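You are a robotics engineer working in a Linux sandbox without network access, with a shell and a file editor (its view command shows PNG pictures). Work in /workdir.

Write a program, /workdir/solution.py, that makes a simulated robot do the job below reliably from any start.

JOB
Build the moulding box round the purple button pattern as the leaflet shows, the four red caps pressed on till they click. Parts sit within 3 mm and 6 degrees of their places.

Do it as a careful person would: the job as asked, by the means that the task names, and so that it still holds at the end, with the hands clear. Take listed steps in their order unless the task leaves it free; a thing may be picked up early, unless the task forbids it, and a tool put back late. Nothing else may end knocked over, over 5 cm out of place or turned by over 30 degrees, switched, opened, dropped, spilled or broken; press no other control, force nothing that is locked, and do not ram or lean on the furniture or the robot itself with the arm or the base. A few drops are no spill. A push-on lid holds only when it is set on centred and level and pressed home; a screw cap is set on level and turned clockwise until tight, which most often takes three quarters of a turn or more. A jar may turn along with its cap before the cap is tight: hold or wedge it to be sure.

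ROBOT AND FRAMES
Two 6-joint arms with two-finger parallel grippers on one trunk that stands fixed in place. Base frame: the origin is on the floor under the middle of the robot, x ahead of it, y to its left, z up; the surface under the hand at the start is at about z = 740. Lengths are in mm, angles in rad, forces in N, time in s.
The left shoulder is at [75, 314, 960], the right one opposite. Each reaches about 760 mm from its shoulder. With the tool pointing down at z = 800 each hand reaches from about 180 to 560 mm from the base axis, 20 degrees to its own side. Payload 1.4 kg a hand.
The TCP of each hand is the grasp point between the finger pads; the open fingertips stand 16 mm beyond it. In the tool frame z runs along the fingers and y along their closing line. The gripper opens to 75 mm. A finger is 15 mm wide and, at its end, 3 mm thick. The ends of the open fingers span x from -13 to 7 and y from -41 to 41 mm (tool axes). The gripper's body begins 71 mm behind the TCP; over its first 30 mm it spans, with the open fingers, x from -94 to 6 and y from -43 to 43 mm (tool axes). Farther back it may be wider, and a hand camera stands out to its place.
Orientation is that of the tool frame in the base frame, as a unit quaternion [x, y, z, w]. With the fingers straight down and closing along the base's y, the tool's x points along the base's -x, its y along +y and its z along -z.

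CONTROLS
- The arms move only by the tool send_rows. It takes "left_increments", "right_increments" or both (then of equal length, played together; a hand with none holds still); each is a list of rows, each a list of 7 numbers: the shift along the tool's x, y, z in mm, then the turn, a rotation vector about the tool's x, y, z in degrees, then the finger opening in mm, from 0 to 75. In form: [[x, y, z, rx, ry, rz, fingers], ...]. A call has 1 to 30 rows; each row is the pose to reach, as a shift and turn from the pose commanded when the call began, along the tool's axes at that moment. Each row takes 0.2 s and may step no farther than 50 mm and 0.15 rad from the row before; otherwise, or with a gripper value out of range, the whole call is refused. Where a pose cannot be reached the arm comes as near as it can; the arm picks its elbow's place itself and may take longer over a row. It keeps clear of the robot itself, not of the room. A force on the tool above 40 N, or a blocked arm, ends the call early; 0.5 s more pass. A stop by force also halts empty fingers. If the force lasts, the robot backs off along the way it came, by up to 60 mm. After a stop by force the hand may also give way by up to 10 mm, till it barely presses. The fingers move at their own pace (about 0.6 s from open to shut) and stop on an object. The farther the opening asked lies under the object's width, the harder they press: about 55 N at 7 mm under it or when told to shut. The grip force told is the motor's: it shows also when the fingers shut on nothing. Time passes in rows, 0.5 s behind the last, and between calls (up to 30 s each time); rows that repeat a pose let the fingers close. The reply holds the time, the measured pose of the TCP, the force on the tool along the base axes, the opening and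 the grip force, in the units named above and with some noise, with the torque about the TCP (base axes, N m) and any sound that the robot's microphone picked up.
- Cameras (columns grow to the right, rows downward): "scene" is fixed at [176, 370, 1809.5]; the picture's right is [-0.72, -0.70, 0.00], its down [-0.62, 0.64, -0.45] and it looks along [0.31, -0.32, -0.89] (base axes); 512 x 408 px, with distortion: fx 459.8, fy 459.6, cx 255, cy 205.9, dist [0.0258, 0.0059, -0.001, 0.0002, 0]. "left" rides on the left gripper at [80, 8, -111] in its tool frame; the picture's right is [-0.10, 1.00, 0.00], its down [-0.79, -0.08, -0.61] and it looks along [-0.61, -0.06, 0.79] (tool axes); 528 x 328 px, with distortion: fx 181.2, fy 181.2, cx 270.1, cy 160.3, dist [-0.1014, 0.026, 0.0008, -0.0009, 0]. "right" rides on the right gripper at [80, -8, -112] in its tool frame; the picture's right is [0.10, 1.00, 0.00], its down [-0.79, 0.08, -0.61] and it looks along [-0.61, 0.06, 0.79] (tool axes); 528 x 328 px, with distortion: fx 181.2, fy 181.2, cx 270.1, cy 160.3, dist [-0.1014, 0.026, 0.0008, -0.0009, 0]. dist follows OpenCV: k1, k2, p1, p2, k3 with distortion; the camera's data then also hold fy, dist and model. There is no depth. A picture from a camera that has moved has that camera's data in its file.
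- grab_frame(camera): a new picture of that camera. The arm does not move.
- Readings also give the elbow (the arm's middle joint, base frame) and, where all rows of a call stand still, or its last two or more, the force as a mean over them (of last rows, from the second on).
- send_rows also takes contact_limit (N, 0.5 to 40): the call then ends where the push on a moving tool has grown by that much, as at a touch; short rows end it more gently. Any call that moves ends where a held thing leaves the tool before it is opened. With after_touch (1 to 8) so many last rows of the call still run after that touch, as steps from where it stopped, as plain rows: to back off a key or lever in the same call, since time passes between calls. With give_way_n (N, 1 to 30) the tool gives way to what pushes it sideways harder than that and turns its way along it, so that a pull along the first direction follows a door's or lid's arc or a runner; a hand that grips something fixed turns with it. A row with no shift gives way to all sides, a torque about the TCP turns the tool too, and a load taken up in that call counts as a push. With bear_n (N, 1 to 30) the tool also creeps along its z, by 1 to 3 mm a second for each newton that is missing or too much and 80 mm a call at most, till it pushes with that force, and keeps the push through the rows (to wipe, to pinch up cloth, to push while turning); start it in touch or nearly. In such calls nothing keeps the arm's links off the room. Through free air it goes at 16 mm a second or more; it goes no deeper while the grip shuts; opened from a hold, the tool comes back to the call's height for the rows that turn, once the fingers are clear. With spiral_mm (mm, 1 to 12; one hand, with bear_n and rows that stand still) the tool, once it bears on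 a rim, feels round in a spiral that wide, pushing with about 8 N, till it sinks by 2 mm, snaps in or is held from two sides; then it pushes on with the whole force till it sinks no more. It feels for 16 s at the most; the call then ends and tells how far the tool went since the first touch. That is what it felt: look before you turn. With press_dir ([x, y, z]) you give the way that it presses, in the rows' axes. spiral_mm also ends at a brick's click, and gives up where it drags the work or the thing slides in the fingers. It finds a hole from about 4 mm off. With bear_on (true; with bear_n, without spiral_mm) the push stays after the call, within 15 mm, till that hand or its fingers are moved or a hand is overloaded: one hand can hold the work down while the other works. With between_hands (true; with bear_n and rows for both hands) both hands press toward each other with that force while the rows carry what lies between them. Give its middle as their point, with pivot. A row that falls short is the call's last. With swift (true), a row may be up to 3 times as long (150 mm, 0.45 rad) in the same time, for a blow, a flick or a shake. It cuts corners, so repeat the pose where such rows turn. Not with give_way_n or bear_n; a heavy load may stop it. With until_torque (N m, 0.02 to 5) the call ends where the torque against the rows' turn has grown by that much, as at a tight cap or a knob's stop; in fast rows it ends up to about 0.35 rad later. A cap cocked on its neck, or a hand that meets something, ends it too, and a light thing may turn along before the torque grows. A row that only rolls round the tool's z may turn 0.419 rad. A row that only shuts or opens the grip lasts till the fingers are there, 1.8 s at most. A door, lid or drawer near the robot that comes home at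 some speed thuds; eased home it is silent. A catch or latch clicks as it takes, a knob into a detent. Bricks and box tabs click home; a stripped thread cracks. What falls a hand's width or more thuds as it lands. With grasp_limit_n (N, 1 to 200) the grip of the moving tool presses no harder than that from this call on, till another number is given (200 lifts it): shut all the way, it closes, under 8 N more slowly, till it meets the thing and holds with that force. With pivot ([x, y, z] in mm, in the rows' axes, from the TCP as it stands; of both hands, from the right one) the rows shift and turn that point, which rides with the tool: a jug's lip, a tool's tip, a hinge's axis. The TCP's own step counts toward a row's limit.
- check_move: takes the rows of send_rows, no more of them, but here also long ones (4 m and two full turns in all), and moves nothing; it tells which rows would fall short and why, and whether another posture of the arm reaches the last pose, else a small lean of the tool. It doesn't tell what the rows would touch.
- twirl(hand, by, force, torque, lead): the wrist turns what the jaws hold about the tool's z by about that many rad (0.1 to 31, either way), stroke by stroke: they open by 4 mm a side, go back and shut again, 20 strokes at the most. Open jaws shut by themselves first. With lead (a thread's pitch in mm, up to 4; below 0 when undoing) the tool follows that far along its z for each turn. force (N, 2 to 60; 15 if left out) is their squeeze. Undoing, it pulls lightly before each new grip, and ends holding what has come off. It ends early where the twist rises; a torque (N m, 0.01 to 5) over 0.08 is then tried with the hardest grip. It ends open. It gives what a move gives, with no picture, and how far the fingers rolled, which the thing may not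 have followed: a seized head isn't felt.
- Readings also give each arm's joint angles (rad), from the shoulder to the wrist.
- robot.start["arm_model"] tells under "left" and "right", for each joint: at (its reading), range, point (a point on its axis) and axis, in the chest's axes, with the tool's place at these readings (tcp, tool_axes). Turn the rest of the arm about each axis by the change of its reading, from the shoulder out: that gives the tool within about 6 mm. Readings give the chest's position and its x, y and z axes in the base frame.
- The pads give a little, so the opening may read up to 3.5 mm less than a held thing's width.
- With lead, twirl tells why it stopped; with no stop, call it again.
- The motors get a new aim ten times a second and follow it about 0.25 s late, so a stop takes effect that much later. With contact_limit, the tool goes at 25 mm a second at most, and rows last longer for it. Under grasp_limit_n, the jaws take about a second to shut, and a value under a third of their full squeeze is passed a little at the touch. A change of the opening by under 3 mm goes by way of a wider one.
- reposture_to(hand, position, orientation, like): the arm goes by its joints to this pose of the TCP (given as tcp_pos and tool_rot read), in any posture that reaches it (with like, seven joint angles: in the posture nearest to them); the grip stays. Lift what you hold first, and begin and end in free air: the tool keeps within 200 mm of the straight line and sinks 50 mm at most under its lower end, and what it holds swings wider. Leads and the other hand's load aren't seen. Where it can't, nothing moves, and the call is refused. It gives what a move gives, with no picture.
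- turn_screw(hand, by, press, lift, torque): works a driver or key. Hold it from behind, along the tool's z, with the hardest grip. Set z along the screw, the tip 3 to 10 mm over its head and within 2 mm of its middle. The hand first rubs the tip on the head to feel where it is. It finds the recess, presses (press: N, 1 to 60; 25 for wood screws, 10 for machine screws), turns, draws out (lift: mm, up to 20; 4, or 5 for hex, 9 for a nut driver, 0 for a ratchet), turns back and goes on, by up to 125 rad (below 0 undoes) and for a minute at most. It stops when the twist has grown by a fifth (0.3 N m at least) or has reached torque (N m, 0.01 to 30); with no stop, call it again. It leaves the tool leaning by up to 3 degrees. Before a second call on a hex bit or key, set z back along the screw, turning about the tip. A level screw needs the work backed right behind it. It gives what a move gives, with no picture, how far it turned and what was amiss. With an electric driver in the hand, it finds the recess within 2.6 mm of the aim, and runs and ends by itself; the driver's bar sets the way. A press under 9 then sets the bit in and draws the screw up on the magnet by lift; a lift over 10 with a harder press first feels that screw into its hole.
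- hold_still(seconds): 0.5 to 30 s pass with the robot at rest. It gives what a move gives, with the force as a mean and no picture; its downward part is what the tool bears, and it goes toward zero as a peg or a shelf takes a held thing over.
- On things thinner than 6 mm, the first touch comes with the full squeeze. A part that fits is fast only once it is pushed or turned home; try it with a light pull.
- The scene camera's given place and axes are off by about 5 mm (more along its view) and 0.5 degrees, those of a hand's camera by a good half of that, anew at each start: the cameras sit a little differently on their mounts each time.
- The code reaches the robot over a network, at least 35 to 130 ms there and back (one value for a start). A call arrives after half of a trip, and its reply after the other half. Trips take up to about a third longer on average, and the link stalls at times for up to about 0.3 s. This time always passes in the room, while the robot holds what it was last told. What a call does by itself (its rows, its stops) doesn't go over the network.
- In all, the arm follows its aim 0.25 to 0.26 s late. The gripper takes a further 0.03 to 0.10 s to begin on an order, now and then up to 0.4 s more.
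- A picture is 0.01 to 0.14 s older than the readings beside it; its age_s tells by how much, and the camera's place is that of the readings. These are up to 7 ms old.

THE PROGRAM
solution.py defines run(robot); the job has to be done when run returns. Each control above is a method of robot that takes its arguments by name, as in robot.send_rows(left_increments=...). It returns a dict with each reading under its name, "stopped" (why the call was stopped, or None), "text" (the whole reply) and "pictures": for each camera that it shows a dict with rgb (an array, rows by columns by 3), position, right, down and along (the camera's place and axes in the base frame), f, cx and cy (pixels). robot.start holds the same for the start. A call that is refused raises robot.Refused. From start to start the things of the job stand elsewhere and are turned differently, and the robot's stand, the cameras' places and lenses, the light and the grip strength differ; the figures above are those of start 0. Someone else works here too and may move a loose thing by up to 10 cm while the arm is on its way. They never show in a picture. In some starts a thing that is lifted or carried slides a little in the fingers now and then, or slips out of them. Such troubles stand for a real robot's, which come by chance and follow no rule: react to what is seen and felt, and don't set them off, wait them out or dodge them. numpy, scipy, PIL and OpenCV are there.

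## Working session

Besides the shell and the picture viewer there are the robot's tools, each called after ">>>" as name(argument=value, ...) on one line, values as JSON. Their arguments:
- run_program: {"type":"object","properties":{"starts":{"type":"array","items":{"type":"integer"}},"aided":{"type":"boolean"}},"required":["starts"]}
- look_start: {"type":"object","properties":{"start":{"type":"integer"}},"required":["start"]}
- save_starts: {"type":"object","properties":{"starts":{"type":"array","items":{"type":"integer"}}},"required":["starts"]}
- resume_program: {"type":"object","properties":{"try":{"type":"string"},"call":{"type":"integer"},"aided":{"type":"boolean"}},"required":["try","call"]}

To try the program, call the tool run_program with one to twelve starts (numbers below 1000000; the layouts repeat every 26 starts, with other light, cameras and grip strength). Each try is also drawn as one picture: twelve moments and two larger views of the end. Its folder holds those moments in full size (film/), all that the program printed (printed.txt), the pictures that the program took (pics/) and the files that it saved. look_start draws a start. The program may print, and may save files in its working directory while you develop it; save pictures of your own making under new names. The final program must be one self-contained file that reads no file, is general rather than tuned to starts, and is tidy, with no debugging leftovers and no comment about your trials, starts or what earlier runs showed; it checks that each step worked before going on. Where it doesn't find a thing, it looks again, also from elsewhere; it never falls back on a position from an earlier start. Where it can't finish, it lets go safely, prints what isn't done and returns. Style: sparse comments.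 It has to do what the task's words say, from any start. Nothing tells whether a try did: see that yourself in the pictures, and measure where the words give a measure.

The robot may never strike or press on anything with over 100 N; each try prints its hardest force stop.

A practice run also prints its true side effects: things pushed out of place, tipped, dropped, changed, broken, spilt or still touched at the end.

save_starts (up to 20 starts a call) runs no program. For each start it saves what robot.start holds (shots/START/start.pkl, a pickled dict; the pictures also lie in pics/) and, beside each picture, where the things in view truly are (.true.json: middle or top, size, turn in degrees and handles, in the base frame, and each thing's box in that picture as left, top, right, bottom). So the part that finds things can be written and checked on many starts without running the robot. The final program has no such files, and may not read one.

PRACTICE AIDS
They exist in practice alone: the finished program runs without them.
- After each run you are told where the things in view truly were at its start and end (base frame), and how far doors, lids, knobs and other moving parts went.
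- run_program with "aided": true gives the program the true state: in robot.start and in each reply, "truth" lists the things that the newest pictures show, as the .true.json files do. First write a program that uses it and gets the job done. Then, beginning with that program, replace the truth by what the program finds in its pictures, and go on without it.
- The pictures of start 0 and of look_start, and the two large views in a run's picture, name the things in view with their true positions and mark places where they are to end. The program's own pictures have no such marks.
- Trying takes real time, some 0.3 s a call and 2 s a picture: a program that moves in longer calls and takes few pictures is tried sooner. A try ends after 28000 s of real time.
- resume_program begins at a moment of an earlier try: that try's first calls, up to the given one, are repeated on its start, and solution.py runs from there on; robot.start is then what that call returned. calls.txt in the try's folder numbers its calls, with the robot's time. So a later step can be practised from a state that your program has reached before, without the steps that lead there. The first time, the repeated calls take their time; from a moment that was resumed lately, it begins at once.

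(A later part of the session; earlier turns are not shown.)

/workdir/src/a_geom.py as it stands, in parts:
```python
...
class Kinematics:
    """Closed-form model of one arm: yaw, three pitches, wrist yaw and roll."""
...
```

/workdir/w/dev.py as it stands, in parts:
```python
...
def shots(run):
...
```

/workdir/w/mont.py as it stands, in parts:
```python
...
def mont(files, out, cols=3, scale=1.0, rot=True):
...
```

```bash
cd /workdir && cat w/dev.py w/models0.py w/fit0.py w/ba.py w/t2.py w/mont.py
```

```text
import pickle, sys, time, glob, json
sys.path.insert(0,'/workdir/w')
for f in ['a_geom','b_shapes','c_vision']: exec(compile(open(f'/workdir/src/{f}.py').read(),f,'exec'))
np.set_printoptions(precision=2,suppress=True,linewidth=200)
def shots(run):
    L=pickle.load(open(f'/workdir/runs/{run}/log.pkl','rb')); out=[]
    K={h:Kinematics(L[0]['arm_model'][h],L[0]['chest position']) for h in SIDES}
    mount={h:inverse(K[h].pose(K[h].joints_of(L[0],h)))@Picture(L[0]['pictures'][h]).read for h in SIDES}
    for r in L:
        if 'time_s' in r: last=r
        for c,d in r['pictures'].items():
            p=Picture(d); p.cam=c; p.reply=last; p.tag=r['tag']
            if c!='scene': p.width=last[c+'_width']; p.mount=mount[c]; p.kin=K[c]; p.q=K[c].joints_of(last,c); p.qc=r['qc'][c]
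            out.append(p)
    return out
def overlay(p,E,off=None,s=3,crop=None,gamma=0.8):
    im=cv2.resize((255*(np.clip(p.raw,0,255)/255)**gamma).astype(np.uint8)[:,:,::-1],None,fx=s,fy=s,interpolation=cv2.INTER_CUBIC)
    for i,(u,t) in enumerate(zip(E.uv,E.tangent)):
        c=(0,255,0) if off is None or abs(off[i])<0.7 else (0,0,255)
        a,b=((u+0.5+k*0.5*t)*s-0.5 for k in (-1,1))
        cv2.line(im,tuple(int(v*16) for v in a),tuple(int(v*16) for v in b),c,1,cv2.LINE_AA,4)
    if getattr(p,'cam','')!='scene': im=im[::-1,::-1].copy()
    if crop: im=im[crop[1]*s:crop[3]*s,crop[0]*s:crop[2]*s]
    return im
from mont import mont
PAR=dict(px=52.,py=68.,pw=13.,sw=4.,sd=4.5,pt=18.,ph=68.,sr=3.,sh=75.,hx=85.,hy=100.,kx=28.,ky=41.,kd=4.,gy=53.,gr=3.,gh=5.,
  bx0=-200.,bx1=330.,by0=-370.,by1=370.,bt=9.,lx0=140.,lz0=0.,lx1=300.,lz1=265.,ly=200.,hox=35.,hoy=-185.,how=18.,hoh=26.,
  rg=4.,rw=8.,rh=10.,rl=45.,rs=32.,wh=47.5,nw=16.,nd=6.,brw=12.,brl=30.,brh=7.,brg=1.)
def fixture(P):
    g=type('P',(),P); S=[]
    S.append(box((g.bx0,g.bx1),(g.by0,g.by1),(-g.bt,0),'board'))
    S.append(box((-230,700),(-700,700),(-40,-g.bt),'table',marked=False))
    S.append(box((-g.hx,g.hx),(-g.hy,g.hy),(0,g.pt-g.kd),'plate'))
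    for s in (-1,1):
        S.append(box((s*g.kx,s*g.hx),(-g.hy,g.hy),(0,g.pt),'plate'))
        S.append(box((-g.hx,g.hx),(s*g.ky,s*g.hy),(0,g.pt),'plate'))
        S.append(lathe([(g.gr,g.pt),(g.gr,g.pt+g.gh-1),(g.gr-1,g.pt+g.gh)],'steel',(0,s*g.gy,0),8))
        for t in (-1,1):
            def b(x,y): S.append(box(s*(g.px+np.array(x)),t*(g.py+np.array(y)),(g.pt,g.ph),'post'))
            b((-g.sd,g.pw),(-g.sd,g.pw)); b((g.sw,g.pw),(-g.pw,g.pw)); b((-g.pw,g.pw),(g.sw,g.pw)); b((-g.pw,-g.sw),(-g.pw,-g.sw))
            S.append(lathe([(g.sr,g.ph),(g.sr,g.sh-1),(g.sr-1,g.sh)],'steel',(s*g.px,t*g.py,0),8))
            x0,y0=g.hx+g.brg,g.hy+g.brg
            S.append(box(s*np.array([x0,x0+g.brw]),t*np.array([y0-g.brl,y0+g.brw]),(0,g.brh),'wood'))
            S.append(box(s*np.array([x0-g.brl,x0+g.brw]),t*np.array([y0,y0+g.brw]),(0,g.brh),'wood'))
        for x,l in ((-90,g.rs),(-30,g.rs),(30,g.rl),(90,g.rl)):
            S.append(box((x+s*g.rg,x+s*(g.rg+g.rw)),(245-l,245+l),(0,g.rh),'wood'))
    for x in (-90,-30): S.append(box((x-3,x+3),(245-46.5,245+46.5),(0,g.wh),'blue'))
    for x in (30,90):
        S.append(box((x-3,x+3),(245-62.5,245+62.5),(0,g.wh-g.nd),'blue'))
        for s in (-1,1): S.append(box((x-3,x+3),(245+s*g.nw,245+s*62.5),(0,g.wh),'blue'))
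    S.append(Solid([(x+d,y,z) for x,z in ((g.lx0,g.lz0),(g.lx1,g.lz1)) for y in (-g.ly,g.ly) for d in (0,2)],'paper'))
    S.append(box((g.hox-g.how,g.hox+g.how),(g.hoy-g.how,g.hoy+g.how),(0,g.hoh),'wood'))
    return Shape(S)
def gripper(w):
    S=[]
    for s in (-1,1):
        y=s*w/2
        S.append(Solid([(x,y+s*t,z) for x,t,z in [(7,0,16),(7,3,16),(-4,0,16),(-4,3,16),(6,0,-71),(6,20,-71),(-70,0,-71),(-70,20,-71)]],'finger',False))
    S.append(box((-94,8),(-50,50),(-170,-71),'finger',marked=False))
    return Shape(S)
rng=np.random.default_rng(0)
def maskof(p,G):
    uv=np.stack(np.meshgrid(np.arange(0,p.size[0],4),np.arange(0,p.size[1],4)),-1).reshape(-1,2)+1.5
    m=(cast(p.pose[:3,3],p.rays(uv),[G])[1]>=0).reshape(p.size[1]//4,-1).astype(np.uint8)
    return cv2.resize(cv2.dilate(m,np.ones((3,3))),tuple(p.size),interpolation=cv2.INTER_NEAREST)>0
def locate(p,fixed,coarse=True,sig=(8,0.05),stages=(5,3,2)):
    def bodies(): return fixed+([Body(gripper_c(p.width),p.pose@inverse(p.mount),False)] if p.cam!='scene' else [])
    about=(p.pose@inverse(p.mount))[:3,3] if p.cam!='scene' else p.pose[:3,3].copy()
    hid=maskof(p,bodies()[-1]) if p.cam!='scene' else None
    def move(d): p.pose=inverse(frame(about+d[:3],rotation(d[3:]))@frame(-about))@p.pose
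    if coarse:
        for k,bl in ((1,(12,10,8,6,5)),(0.35,(5,4,3,2.5,2))):
            E=Edges(p,bodies(),4)
            if len(E.uv)<20: return None
            d,sc=search(p,E,about,np.diag([sig[0]**2]*3+[sig[1]**2]*3)*k*k,rng,bl,hid); move(d)
    for reach in stages:
        E=Edges(p,bodies()); off,ok=E.find(p,reach)
        if hid is not None: ok&=~hid[E.uv[:,1].astype(int),E.uv[:,0].astype(int)]
        A=np.einsum('ni,nij->nj',E.normal,E.motion(about))
        d,tot,res=robust_step(A,off,ok,np.diag([1/100]*3+[1/0.05**2]*3),np.zeros(6),reach*0.4); move(d)
    p.E,p.res,p.ok,p.about=E,res,ok,about
    p.quality=np.mean(ok&(np.abs(res)<1))
    return p.quality
import functools
@functools.lru_cache(None)
def _g(w): return gripper(w)
def gripper_c(w): return _g(round(w))
def displacement(points, solid, S0, S1):
    out=np.zeros_like(points)
    for k in np.unique(solid):
        a,b=S0.solids[k],S1.solids[k]
        if a.corners.shape==b.corners.shape and np.abs(np.sort(a.corners,0)-np.sort(b.corners,0)).max()<1e-9: continue
        m=solid==k; P=points[m]; e=b.ends; d=e[:,1]-e[:,0]
        t=np.clip(((P[:,None]-e[:,0])*d).sum(-1)/(d*d).sum(1),0,1)
        C=e[:,0]+t[...,None]*d-P[:,None]
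        out[m]=C[np.arange(len(P)),(C**2).sum(-1).argmin(1)]
    return out
exec(open('w/dev.py').read())
J,R=pickle.load(open('w/located.pkl','rb'))
def rows(K,d,feat):
    T,P,A=K.chain(d['q']); cam=d['read'][:3,3]
    Jq=np.vstack([np.cross(A,cam-P).T,A.T])
    def rigid(o,Rm): return np.block([[Rm,-skew(cam-o)@Rm],[np.zeros((3,3)),Rm]])
    cols={'off':Jq,'mount':rigid(T[:3,3],T[:3,:3]),'base':rigid(K.base,np.eye(3))}
    coms=[(P[1]+P[2])/2,(P[2]+P[3])/2,(P[3]+P[4])/2,P[4]+60*T[:3,2]]; m=[1.2,0.9,0.4,0.8]
    tau=np.array([sum(mm*9.81e-3*np.cross(c-P[j],-Z)@A[j] for k,(c,mm) in enumerate(zip(coms,m)) if k>=min(j-1,3)) for j in range(6)])
    cols['flex']=(Jq*tau)[:,1:]*0.2
    cols['play']=(Jq*np.tanh(tau/0.05))[:,1:]
    cols['lag']=Jq*np.tanh((d['qc']-d['q'])/[.003,.01,.01,.01,.007,.007])
    cols['gain']=Jq*d['q']; cols['sin']=np.hstack([Jq*np.sin(d['q']),Jq*np.cos(d['q'])])
    return np.hstack([cols[f] for f in feat]),cols
W=np.array([1,1,1,300,300,300.])
for feat in (['mount'],['mount','base'],['mount','base','off'],['mount','base','off','flex'],['mount','base','off','flex','lag'],['mount','base','off','flex','play'],['mount','base','off','flex','gain'],['mount','base','off','flex','gain','lag','play']):
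    print(feat)
    for j,r in zip(J,R):
        r=[d for d in r if d['quality']>0.7]; K=Kinematics.__new__(Kinematics); K.__dict__.update(r[0]['kin'])
        A=np.array([rows(K,d,feat)[0] for d in r]); y=np.array([gap(d['pose'],d['read']) for d in r])
        sig=np.concatenate([[5]*3+[0.03]*3 if f in('mount','base') else [0.02]*rows(K,r[0],feat)[1][f].shape[1] for f in feat])
        Aw=(A*W[:,None]).reshape(-1,A.shape[2])/0.5; x=np.linalg.solve(Aw.T@Aw+np.diag(1/sig**2),Aw.T@(y*W).ravel()/0.5)
        res=y-A@x; print('  ',j[0],j[2][0],res.std(0)*[1,1,1,57.3,57.3,57.3], np.round(np.where(sig>1,x,x*1e3)).astype(int) if len(feat) in(4,5) else '')
import sys, cv2, numpy as np, glob, os
def mont(files, out, cols=3, scale=1.0, rot=True):
    ims=[]
    for f in files:
        im=cv2.imread(f) if isinstance(f,str) else f
        if rot and isinstance(f,str) and 'scene' not in f: im=im[::-1,::-1].copy()
        im=cv2.resize(im,None,fx=scale,fy=scale,interpolation=cv2.INTER_CUBIC)
        if isinstance(f,str): cv2.putText(im,os.path.basename(f)[:-4],(5,18),0,0.6,(0,255,255),2)
        ims.append(im)
    H=max(i.shape[0] for i in ims); W=max(i.shape[1] for i in ims)
    ims=[np.pad(i,((0,H-i.shape[0]),(0,W-i.shape[1]),(0,0))) for i in ims]
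    while len(ims)%cols: ims.append(np.zeros_like(ims[0]))
    cv2.imwrite(out,np.vstack([np.hstack(ims[r:r+cols]) for r in range(0,len(ims),cols)]))
if __name__=='__main__':
    mont(sys.argv[4:],sys.argv[1],int(sys.argv[2]),float(sys.argv[3]))
```

```bash
cd /workdir && cat w/t.py; python3 -c "
import pickle; print(pickle.load(open('w/par.pkl','rb')))"; cat src/ex1.py src/ex2.py; ls runs/004_start0/pics | head -80
```

```text
exec(open('w/dev.py').read()); exec(open('w/ba.py').read())
rng=np.random.default_rng(0)
G=dict(xf=7.,xf2=7.,zt=16.,t0=3.,z1=-3.,t1=7.,z2=-45.,t2=24.,t3=27.,xb0=-5.,xb1=-24.,xb2=-67.,gap=0.,gap2=0.)
def grip(P,w):
    g=type('P',(),P); S=[]
    def xf(z): return g.xf+(g.xf2-g.xf)*(g.zt-z)/61
    for s in (-1,1):
        def sl(z,t,xb,gp): return [(x,s*(w/2+y),z) for x,y in ((xf(z),gp),(xf(z),t),(xb,gp),(xb,t))]
        g1=g.gap+(g.gap2-g.gap)*(g.zt-g.z1)/(g.zt-g.z2)
        S.append(Solid(sl(g.zt,g.t0,g.xb0,g.gap)+sl(g.z1,g.t1,g.xb1,g1),'finger'))
        S.append(Solid(sl(g.z1,g.t1,g.xb1,g1)+sl(g.z2,g.t2,g.xb2,g.gap2),'finger'))
        S.append(Solid(sl(g.z2,g.t2,g.xb2,g.gap2)+sl(-62,g.t3,-94,g.gap2),'finger',False))
    S.append(box((-94,8),(-50,50),(-170,-62),'finger',marked=False))
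    return Shape(S)
BG=Shape([box((-900,900),(-900,900),(300,310),'plate',marked=False)])
cams=[]
for run in ('005_start0','005_start3','005_start11'):
    S=shots(run)
    for c in SIDES:
        v=[]
        for w in (75,55,30,6):
            ps=[p for p in S[4:] if p.cam==c and abs(p.width-w)<2]
            q=ps[0]; q.raw=np.percentile([p.raw for p in ps],70,axis=0).astype(np.float32); q.width=np.median([p.width for p in ps]); q.rebalance((1,1,1)); v.append(q)
        cams.append(v)
for i in range(26):
    d=pickle.load(open(f'shots/{i}/start.pkl','rb'))
    for c in SIDES:
        K=Kinematics(d['arm_model'][c],d['chest position']); p=Picture(d['pictures'][c]); p.mount=inverse(K.pose(K.joints_of(d,c)))@p.read; p.width=d[c+'_width']; cams.append([p])
FL=frame((0,0,0),np.diag([-1.,1,-1]))
def bodies(P,p): return [Body(grip(P,p.width),FL),Body(BG,FL,False)]
for v in cams:
    p=v[0]; p.pose=FL@p.mount
    for k in range(2):
        E=Edges(p,bodies(G,p),2); d,sc=search(p,E,np.zeros(3),np.diag([9]*3+[1e-5]*3)/(1+3*k),rng,(6,4,3,2),tries=200); p.pose=inverse(nudged(np.eye(4),d))@p.pose
    for q in v: q.pose=p.pose.copy()
names=list(G); G0=dict(G); prior=np.diag([1/9]*3+[1/0.004**2]*3)
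for it,reach in enumerate((5,4,3,2,2,2)):
    H=np.eye(len(names))*0.2; g=np.array([0.2*(G0[n]-G[n]) for n in names]); keep=[]; cache={}
    for v in cams:
        As=[];Cs=[];os=[];ws=[]
        for p in v:
            w=round(p.width*2)/2
            if w not in cache: cache[w]=(grip(G,w),[grip({**G,n:G[n]+0.01},w) for n in names])
            F,FP=cache[w]; E=Edges(p,[Body(F,FL),Body(BG,FL,False)],2); E.select(E.outward!=0); off,ok=E.find(p,reach); p.E=E;p.res=off
            off=off-0.2*E.outward*-1
            ns=np.einsum('ni,nij->nj',E.normal,E.slopes); loc=apply(FL,E.points)
            As.append(np.array([(ns*(displacement(loc,E.solid,F,Fp)@FL[:3,:3])).sum(1)/0.01 for Fp in FP]).T)
            Cs.append(np.einsum('ni,nij->nj',E.normal,E.motion(np.zeros(3)))); os.append(off); ws.append(ok/(1+(off/(reach*0.35))**2)**1.5)
        A,C,off,w=map(np.concatenate,(As,Cs,os,ws)); pull=gap(v[0].pose@inverse(FL@v[0].mount),np.eye(4))
        CW=C.T*w; M=np.linalg.inv(CW@C+prior); AW=A.T*w; b=CW@off+prior@pull
        H+=AW@A-(AW@C)@M@(CW@A); g+=AW@off-(AW@C)@M@b; keep.append((M,b,CW@A))
    d=np.linalg.solve(H,g)
    for n,x in zip(names,d): G[n]+=x
    for v,(M,b,CA) in zip(cams,keep):
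        T=inverse(nudged(np.eye(4),M@(b-CA@d)))@v[0].pose
        for p in v: p.pose=T.copy()
    print({k:round(float(v),2) for k,v in G.items()})
D=np.array([gap(v[0].pose@inverse(FL@v[0].mount),np.eye(4)) for v in cams]); print(D[:6,:3],D.mean(0),D.std(0))
mont([overlay(p,p.E,p.res,s=3,crop=(130,50,400,205),gamma=0.5) for p in (cams[1][0],cams[1][2],cams[2][3],cams[20][0])],'w/a.png',2,1)
{'px': np.float64(52.03091046453041), 'py': np.float64(68.11451864737772), 'pw': np.float64(11.878584052301566), 'sw': np.float64(3.5228057619446447), 'sd': np.float64(4.973377389154878), 'pt': np.float64(19.8246873081367), 'ph': np.float64(67.69325077959273), 'sr': np.float64(2.815577035880902), 'sh': np.float64(72.6393149913751), 'hx': np.float64(84.96710865955254), 'hy': np.float64(99.94598383822506), 'kx': np.float64(28.654683791680476), 'ky': np.float64(40.44147318833115), 'kd': np.float64(0.2611963950155458), 'gy': np.float64(53.55824128530409), 'gr': np.float64(3.0807544576968504), 'gh': np.float64(6.922515380269813), 'bx0': np.float64(-199.73217568862958), 'bx1': np.float64(328.319996807504), 'by0': np.float64(-368.6450865018914), 'by1': np.float64(369.32311670413895), 'bt': np.float64(10.312978354584821), 'lx0': np.float64(132.8227697464708), 'lz0': np.float64(5.6018410146652196), 'lx1': np.float64(283.13916245506795), 'lz1': np.float64(268.4433365358023), 'ly': np.float64(209.94278833488417), 'hox': np.float64(44.78893631544747), 'hoy': np.float64(-199.95811141714975), 'how': np.float64(17.92858851239265), 'hoh': np.float64(25.784409999568407), 'rg': np.float64(3.845561463328039), 'rw': np.float64(7.63987247141904), 'rh': np.float64(11.590006832853474), 'rl': np.float64(49.90628517506895), 'rs': np.float64(34.68660803879259), 'wh': np.float64(46.877701683854944), 'nw': np.float64(16.14933086085809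), 'nd': np.float64(6.455010069768628), 'brw': np.float64(9.665935221129999), 'brl': np.float64(24.954213642587007), 'brh': np.float64(7.537834443029254), 'brg': np.float64(0.848286809852233)}
def run(robot):
    np.set_printoptions(precision=2, suppress=True, linewidth=200)
    E = Ex(robot)
    print(robot.start.keys())
    print(robot.start.get('truth'))
    try:
        h = 'right'
        E.move('left', [250, 520, 1000])
        r = E.move(h, [420, 0, 980], ry(-10) @ DOWN, hold=2); print(r['text'])
        r = E.shot(h); print(r['text'], r.keys())
        for y in (-90, 30, 130):
            E.move(h, [640, y, 960], ry(-50) @ DOWN, hold=2); E.shot(h)
            E.move(h, [700, y, 1010], ry(-55) @ DOWN, hold=2); E.shot(h)
        E.move(h, [620, 0, 900], ry(-45) @ DOWN, hold=2); E.shot(h)
        E.move(h, [600, -60, 880], ry(-40) @ DOWN, hold=2); E.shot(h)
        E.move(h, [560, 30, 900], ry(-20) @ DOWN, hold=2); E.shot(h)
        E.move(h, [520, 20, 870], ry(-20) @ DOWN, hold=2); E.shot(h)
        E.move(h, [500, -20, 860], rz(30) @ ry(-10) @ DOWN, hold=2); E.shot(h)
        E.move(h, [500, -30, 860], rz(30) @ ry(-40) @ DOWN, hold=2); E.shot(h)
        E.move(h, [430, -30, 830], rz(20) @ ry(-45) @ DOWN, hold=2); E.shot(h)
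        E.move(h, [400, -20, 800], rz(20) @ ry(-45) @ DOWN, hold=2); E.shot(h)
        E.move(h, [400, -50, 900], rz(20) @ ry(-20) @ DOWN, hold=2); E.shot(h)
        E.move(h, [400, -240, 830], DOWN, hold=2); E.shot(h)
        E.move(h, [390, -240, 800], ry(-40) @ DOWN, hold=2); E.shot(h)
        E.move(h, [470, -180, 860], ry(-40) @ DOWN, hold=2); E.shot(h)
        E.move(h, [300, -400, 980], DOWN, hold=2); E.shot('scene')
        h = 'left'
        E.move(h, [400, 280, 850], DOWN, hold=2); E.shot(h)
        E.move(h, [380, 280, 800], DOWN, hold=2); E.shot(h)
        E.move(h, [400, 280, 860], ry(-40) @ DOWN, hold=2); E.shot(h)
        E.move(h, [540, 280, 860], ry(-20) @ DOWN, hold=2); E.shot(h)
        E.move(h, [520, 280, 860], rz(-80) @ DOWN, hold=2); E.shot(h)
        E.move(h, [520, 100, 870], rz(-80) @ ry(-20) @ DOWN, hold=2); E.shot(h)
        E.move(h, [400, 130, 870], rz(-30) @ ry(-20) @ DOWN, hold=2); E.shot(h)
        E.move(h, [350, 135, 790], rz(-30) @ ry(-30) @ DOWN, hold=2); E.shot(h)
        E.move(h, [350, 200, 950], DOWN, hold=2); E.shot(h)
    finally:
        E.save()
def run(robot):
    np.set_printoptions(precision=2, suppress=True, linewidth=200)
    E = Ex(robot); rng = np.random.default_rng(1)
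    w = [t for t in robot.start['truth'] if t['name'].startswith('notched')]
    w = min(w, key=lambda t: t['centre'][0])['centre']; b = np.array([w[0] - 30, w[1] - 245, 749.])
    park = {'left': [250, 470, 980], 'right': [250, -470, 980]}
    try:
        for h in SIDES: E.go(h, park[h], tool_down(0))
        E.shot('scene')
        for h in SIDES[::-1]:
            p = b + [-80, 0, 170]; E.go(h, p, tool_down(E.az(h, p), 25))
            n = 0
            while n < 40:
                p = b + [rng.uniform(-150, 50), rng.uniform(-130, 130), rng.uniform(112, 170)]
                R = tool_down(E.az(h, p), rng.uniform(0, 45), rng.uniform(-80, 80))
                T = frame(p, R); q = E.kin[h].solve(T)
                if E.kin[h].slack(q) < 0.05: continue
                cam = apply(T, [80, 0, -112])
                if cam[2] < 870 or apply(T, [-94, 0, -71])[2] < 880: continue
                if angle(b + [0, 0, 30] - cam, R @ [-0.4, 0, 0.9]) > 40: continue
                if min(E.kin[h].pose(E.qc[h] + (q - E.qc[h]) * s)[2, 3] for s in (0.25, 0.5, 0.75)) < 858: continue
                E.goq(h, q, hold=2, w=[75, 30, 6, 0, 55][n % 5]); E.shot(h); n += 1
            E.go(h, p + [-30, 0, 60], tool_down(E.az(h, p), 35), w=75)
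            E.go(h, park[h], tool_down(0))
    finally:
        E.save()
000_left.json
000_left.png
000_right.json
000_right.png
000_scene.json
000_scene.png
003_right.json
003_right.png
006_right.json
006_right.png
008_right.json
008_right.png
010_right.json
010_right.png
012_right.json
012_right.png
015_right.json
015_right.png
017_right.json
017_right.png
019_right.json
019_right.png
022_right.json
022_right.png
024_right.json
024_right.png
026_right.json
026_right.png
029_right.json
029_right.png
031_right.json
031_right.png
033_right.json
033_right.png
035_right.json
035_right.png
038_right.json
038_right.png
040_right.json
040_right.png
042_right.json
042_right.png
045_right.json
045_right.png
047_scene.json
047_scene.png
049_left.json
049_left.png
051_left.json
051_left.png
054_left.json
054_left.png
056_left.json
056_left.png
059_left.json
059_left.png
061_left.json
061_left.png
064_left.json
064_left.png
066_left.json
066_left.png
068_left.json
068_left.png
```

View /workdir/w/b.png

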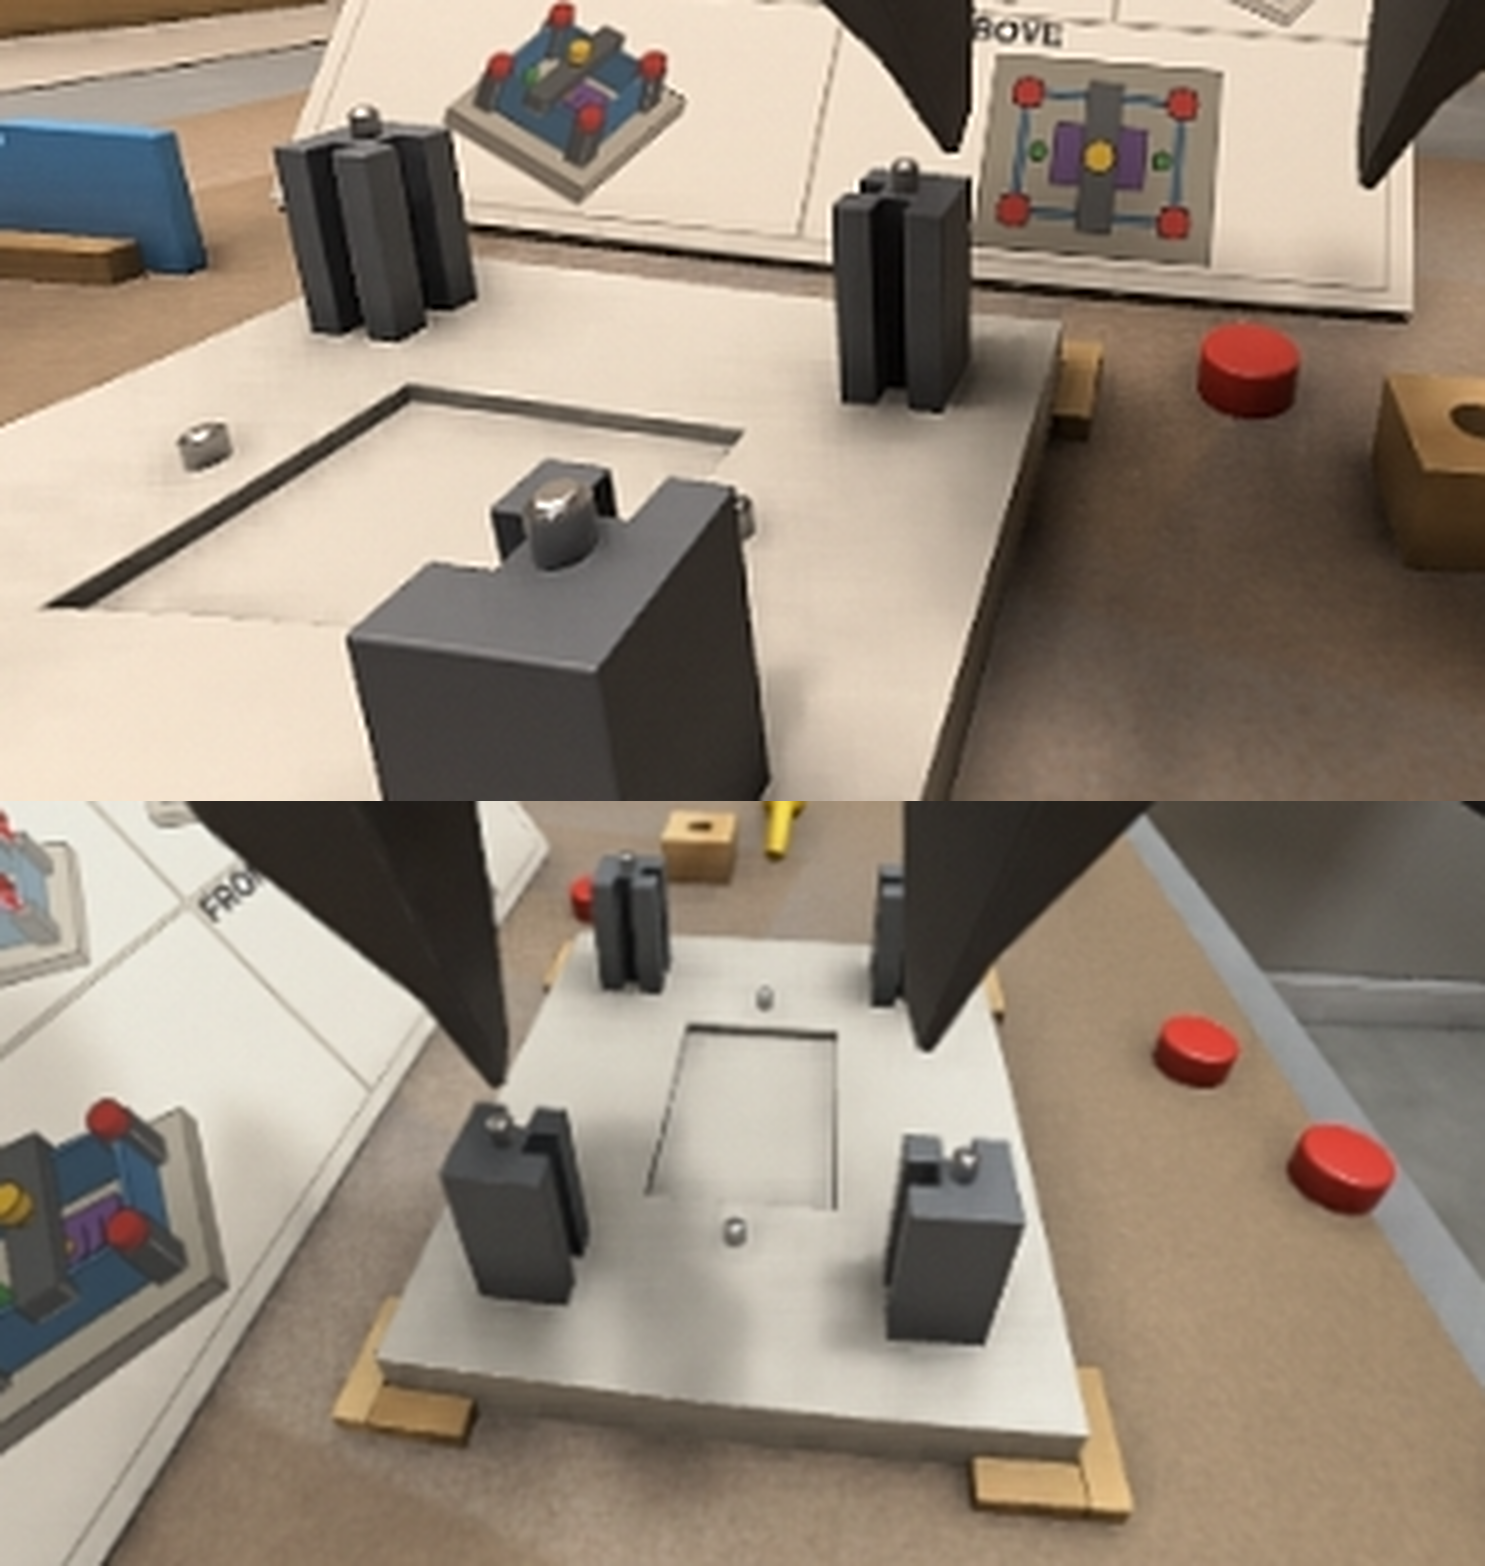

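View /workdir/start0/pics/000_scene.png

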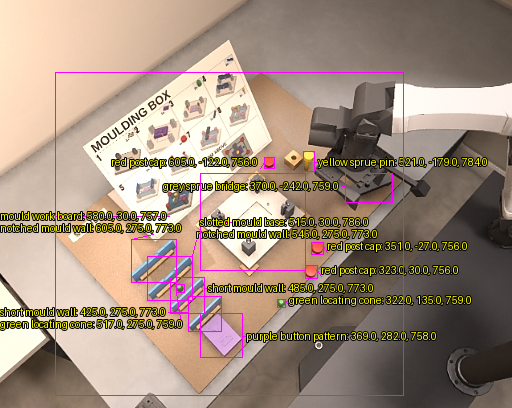

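```bash
cd /workdir && P=runs/004_start0/pics; python3 w/mont.py w/a.png 3 1.25 $P/006_right.png $P/008_right.png $P/010_right.png $P/012_right.png $P/015_right.png $P/017_right.png $P/040_right.png $P/042_right.png $P/045_right.png $P/049_left.png $P/051_left.png $P/054_left.png; cat shots/0/pics/000_scene.true.json | head -80
```

```text
{"time_s": 0.0, "things": [{"name": "purple button pattern", "centre": [369.0, 282.0, 758.0], "size": [80.0, 54.0, 18.0], "yaw": 179.0, "tilt": 0, "foot_top_z": [749.0, 767.0], "box": [200, 313, 242, 357]}, {"name": "green locating cone", "centre": [517.0, 275.0, 759.0], "size": [16.0, 16.0, 20.0], "yaw": -149.0, "tilt": 0, "foot_top_z": [749.0, 769.0], "box": [176, 284, 184, 292]}, {"name": "notched mould wall", "centre": [545.0, 275.0, 773.0], "size": [125.0, 6.0, 48.0], "yaw": -90.0, "tilt": 0, "foot_top_z": [749.0, 796.0], "box": [147, 256, 192, 300]}, {"name": "short mould wall", "centre": [425.0, 275.0, 773.0], "size": [93.0, 6.0, 48.0], "yaw": -90.0, "tilt": 0, "foot_top_z": [749.0, 796.0], "box": [188, 296, 221, 331]}, {"name": "green locating cone", "centre": [322.0, 135.0, 759.0], "size": [16.0, 16.0, 20.0], "yaw": -106.0, "tilt": 0, "foot_top_z": [749.0, 769.0], "box": [277, 299, 285, 307]}, {"name": "notched mould wall", "centre": [605.0, 275.0, 773.0], "size": [125.0, 6.0, 48.0], "yaw": -90.0, "tilt": 0, "foot_top_z": [749.0, 796.0], "box": [131, 239, 176, 282]}, {"name": "short mould wall", "centre": [485.0, 275.0, 773.0], "size": [93.0, 6.0, 48.0], "yaw": -90.0, "tilt": 0, "foot_top_z": [749.0, 796.0], "box": [170, 277, 204, 313]}, {"name": "grey sprue bridge", "centre": [370.0, -242.0, 759.0], "size": [30.0, 132.0, 21.0], "yaw": -23.0, "tilt": 0, "foot_top_z": [749.0, 770.0], "box": [345, 173, 392, 202]}, {"name": "yellow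 sprue pin", "centre": [521.0, -179.0, 784.0], "size": [26.0, 26.0, 71.0], "yaw": -17.0, "tilt": 0, "foot_top_z": [749.0, 820.0], "box": [303, 151, 314, 171]}, {"name": "red post cap", "centre": [569.0, -320.0, 756.0], "size": [28.0, 28.0, 14.0], "yaw": -137.0, "tilt": 0, "foot_top_z": [749.0, 763.0]}, {"name": "red post cap", "centre": [323.0, 30.0, 756.0], "size": [28.0, 28.0, 14.0], "yaw": -59.0, "tilt": 0, "foot_top_z": [749.0, 763.0], "box": [305, 265, 317, 278]}, {"name": "red post cap", "centre": [605.0, -122.0, 756.0], "size": [28.0, 28.0, 14.0], "yaw": -31.0, "tilt": 0, "foot_top_z": [749.0, 763.0], "box": [264, 157, 274, 168]}, {"name": "red post cap", "centre": [351.0, -27.0, 756.0], "size": [28.0, 28.0, 14.0], "yaw": -139.0, "tilt": 0, "foot_top_z": [749.0, 763.0], "box": [311, 242, 323, 254]}, {"name": "slotted mould base", "centre": [515.0, 30.0, 786.0], "size": [200.0, 170.0, 75.0], "yaw": -90.0, "tilt": 0, "foot_top_z": [749.0, 824.0], "box": [200, 173, 305, 270]}, {"name": "mould work board", "centre": [580.0, 30.0, 757.0], "size": [740.0, 530.0, 35.0], "yaw": -90.0, "tilt": 0, "foot_top_z": [740.0, 775.0], "box": [55, 72, 403, 395]}]}
```

View /workdir/w/a.png

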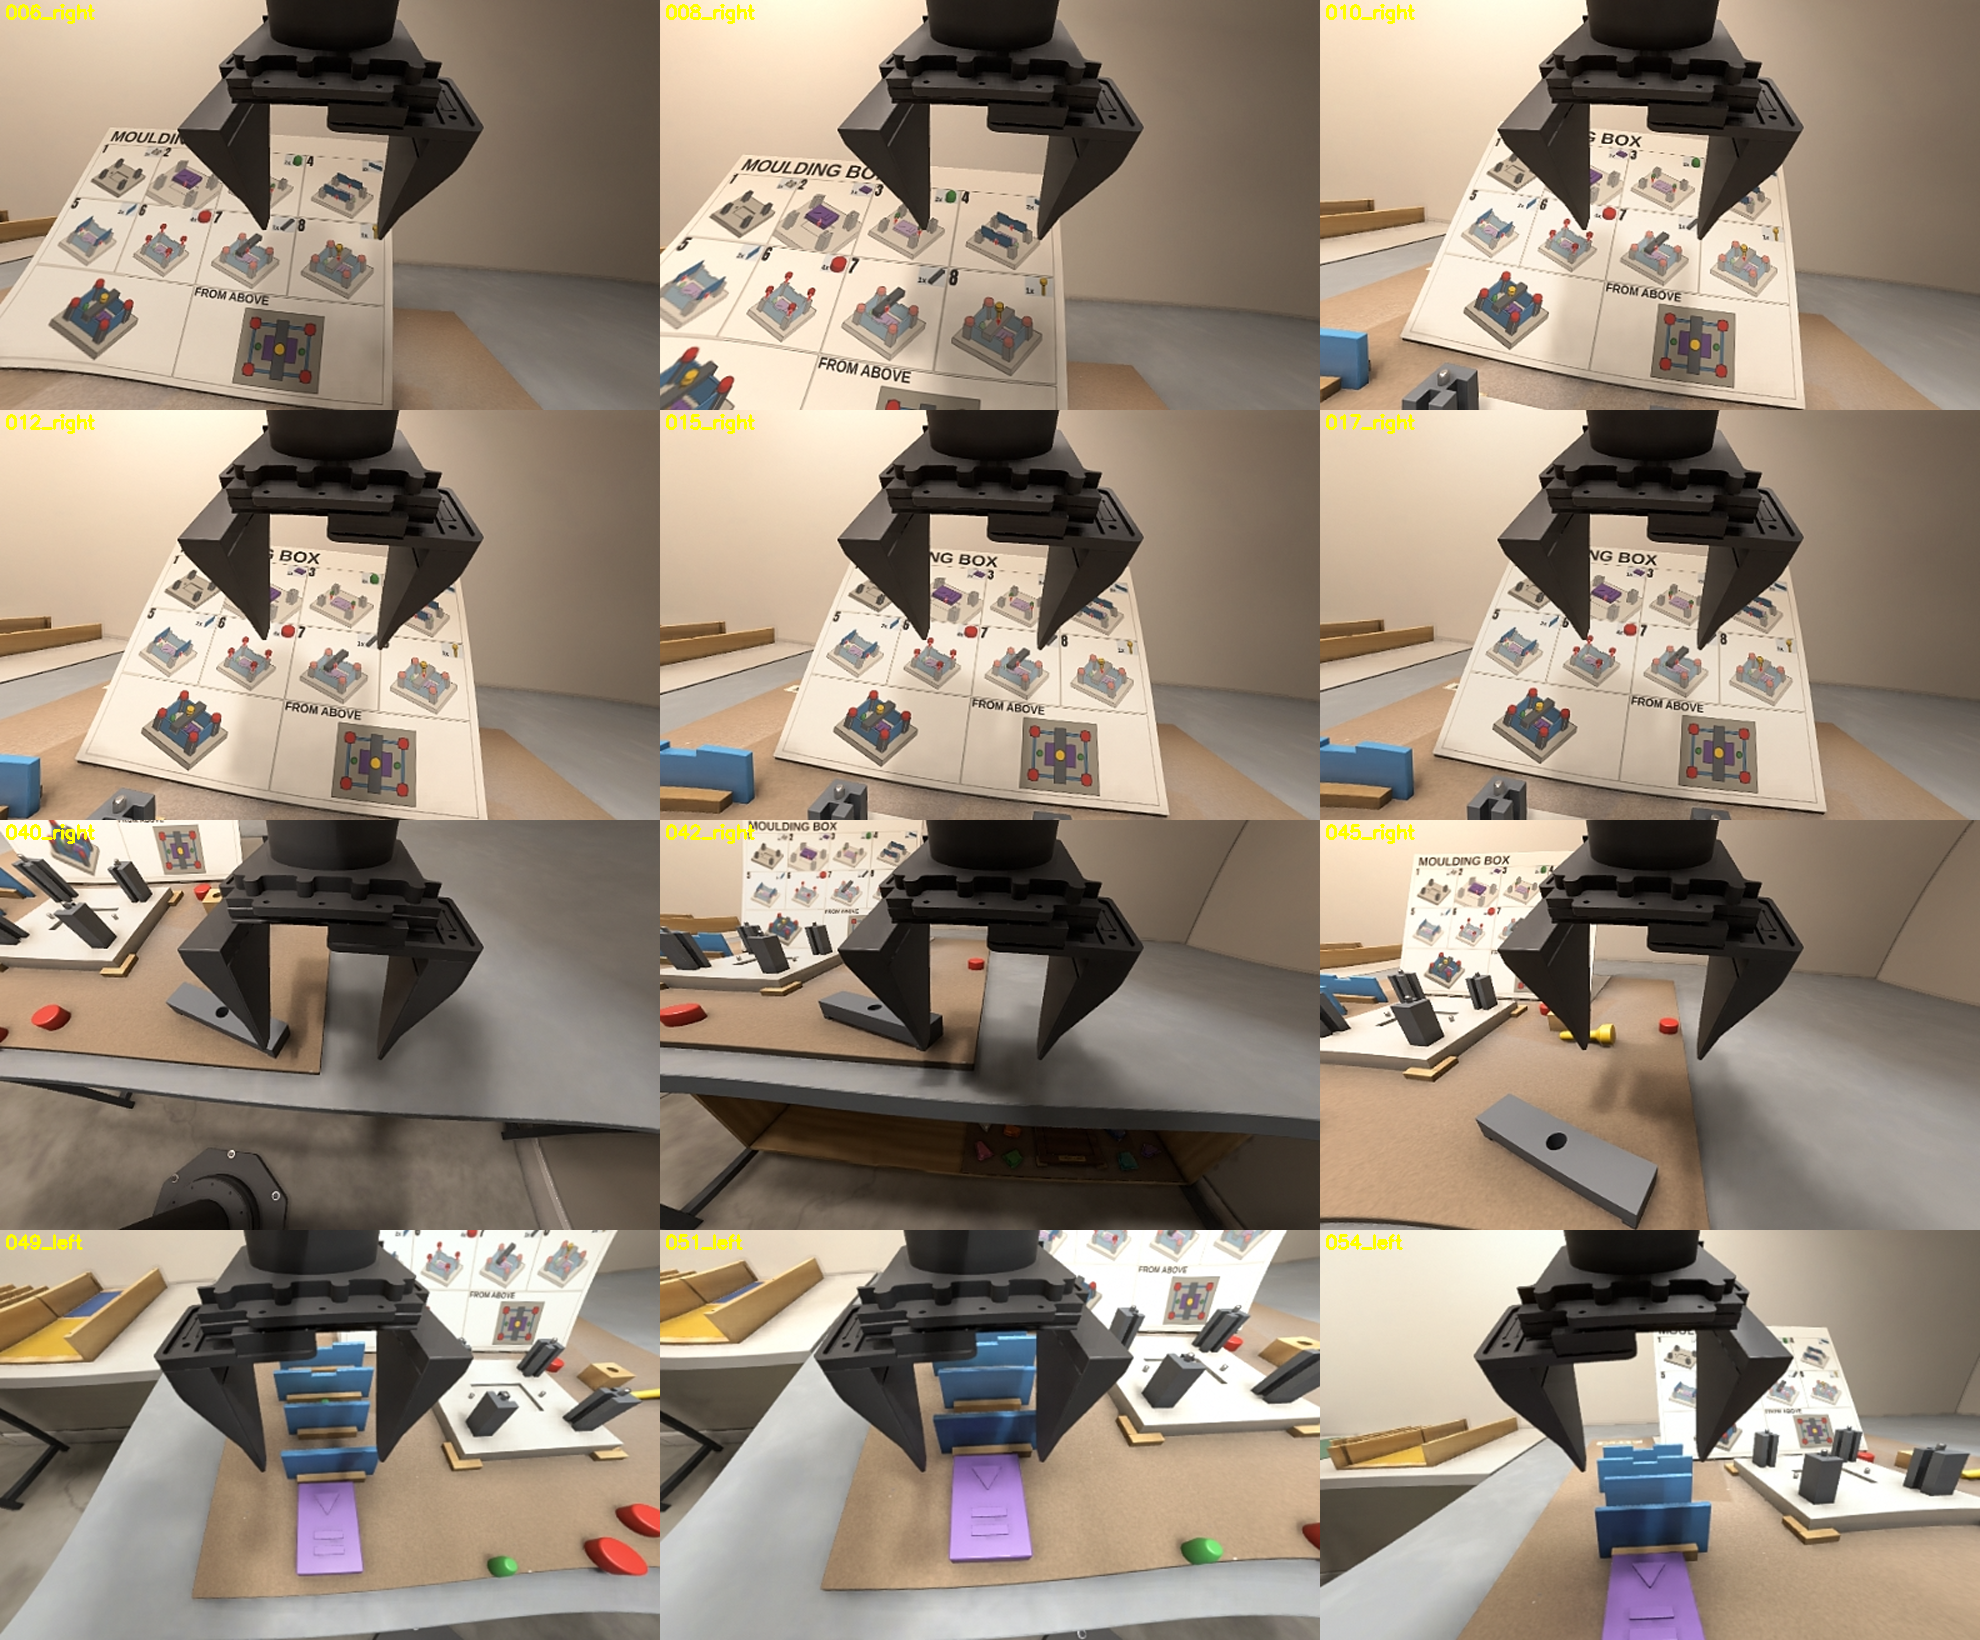

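```bash
cd /workdir && cat > w/t3.py <<'E'
exec(open('w/dev.py').read())
import os
L={}
for i in range(26):
    th={}
    for f in sorted(glob.glob(f'shots/{i}/pics/*.true.json')):
        for t in json.load(open(f))['things']: th[(t['name'],tuple(t['centre']))]=t
    th=list(th.values()); L[i]=th
    b=[t for t in th if 'base' in t['name']][0]['centre']
    d=pickle.load(open(f'shots/{i}/start.pkl','rb'))
    print(i,b[:2],np.round(Kinematics(d['arm_model']['left'],d['chest position']).base),' '.join(f"{t['name'].split()[-1][:3]}({t['centre'][0]-b[0]:.0f},{t['centre'][1]-b[1]:.0f}{',t%d'%t['tilt'] if t['tilt'] else ''}{',y%d'%t['yaw'] if t['name'].split()[-1] in('pattern','bridge') else ''})" for t in sorted(th,key=lambda t:t['name']) if t['name'].split()[-1] not in('wall','base','board')))
pickle.dump(L,open('w/layouts.pkl','wb'))
# zooms
crops=[]
for run in ('004_start0','005_start0','005_start3','005_start11'):
    for p in shots(run):
        if p.cam=='scene': continue
        f=p.features; r,g,b=np.moveaxis(p.raw,-1,0)
        for k,m in (('g',(g>1.25*r)&(g>1.3*b)&(g>50)),('y',(b<0.33*g)&(g>0.75*r)&(r>g)&(g>110)),('r',(r>2.2*g)&(r>100))):
            n,lab,st,c=cv2.connectedComponentsWithStats(m.astype(np.uint8))
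            for s,cc in zip(st[1:],c[1:]):
                if np.abs(cc-p.centre).max()<130 and s[4]>80:
                    h=int(max(s[2],s[3])*0.7)+3
                    im=cv2.getRectSubPix(p.raw.astype(np.uint8),(2*h,2*h),(s[0]+s[2]/2,s[1]+s[3]/2))
                    crops.append((k,s[4],cv2.resize(im[::-1,::-1,::-1],(300,300),interpolation=cv2.INTER_CUBIC)))
ims=[]
for k in 'gyr': ims+=[c[2] for c in sorted([c for c in crops if c[0]==k],key=lambda c:-c[1])[:6]]
mont(ims,'w/a.png',6,1)
E
python3 w/t3.py
```

```text
0 [515.0, 30.0] [ 60. 300. 960.] con(2,245) con(-193,105) bri(-145,-272,y-23) pat(-146,252,y179) cap(54,-350) cap(-192,0) cap(90,-152) cap(-164,-57) pin(6,-209)
1 [615.0, 80.0] [ 60. 300. 960.] con(-128,-132) con(-155,-346) bri(45,-373,t5,y-115) pat(-176,139,y-3) cap(-192,-217) cap(-61,-158) cap(-1,-266) cap(-104,-359) pin(-142,35)
2 [515.0, 30.0] [ 60. 300. 960.] con(-177,128) con(-160,-196) bri(59,-318,t3,y178) pat(-181,-93,y109) cap(-29,-246) cap(-185,-361) cap(-135,-273) cap(-50,-425) pin(-123,-350)
3 [515.0, -70.0] [ 60. 300. 960.] con(-134,125) con(91,-124) bri(-132,-357,y-114) pat(-187,21,y-3) cap(-43,-146) cap(-128,-136) cap(-29,-215) cap(106,-250) pin(41,-257)
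4 [565.0, -20.0] [ 60. 300. 960.] con(126,287) con(-142,-265) bri(5,-288,y111) pat(-150,0,y-90) cap(141,-269) cap(112,-349) cap(-161,-178) cap(-138,-123) pin(-216,-33)Traceback (most recent call last):
  File "/workdir/w/t3.py", line 9, in <module>
    b=[t for t in th if 'base' in t['name']][0]['centre']
      ~~~~~~~~~~~~~~~~~~~~~~~~~~~~~~~~~~~~~~^^^
IndexError: list index out of range
```

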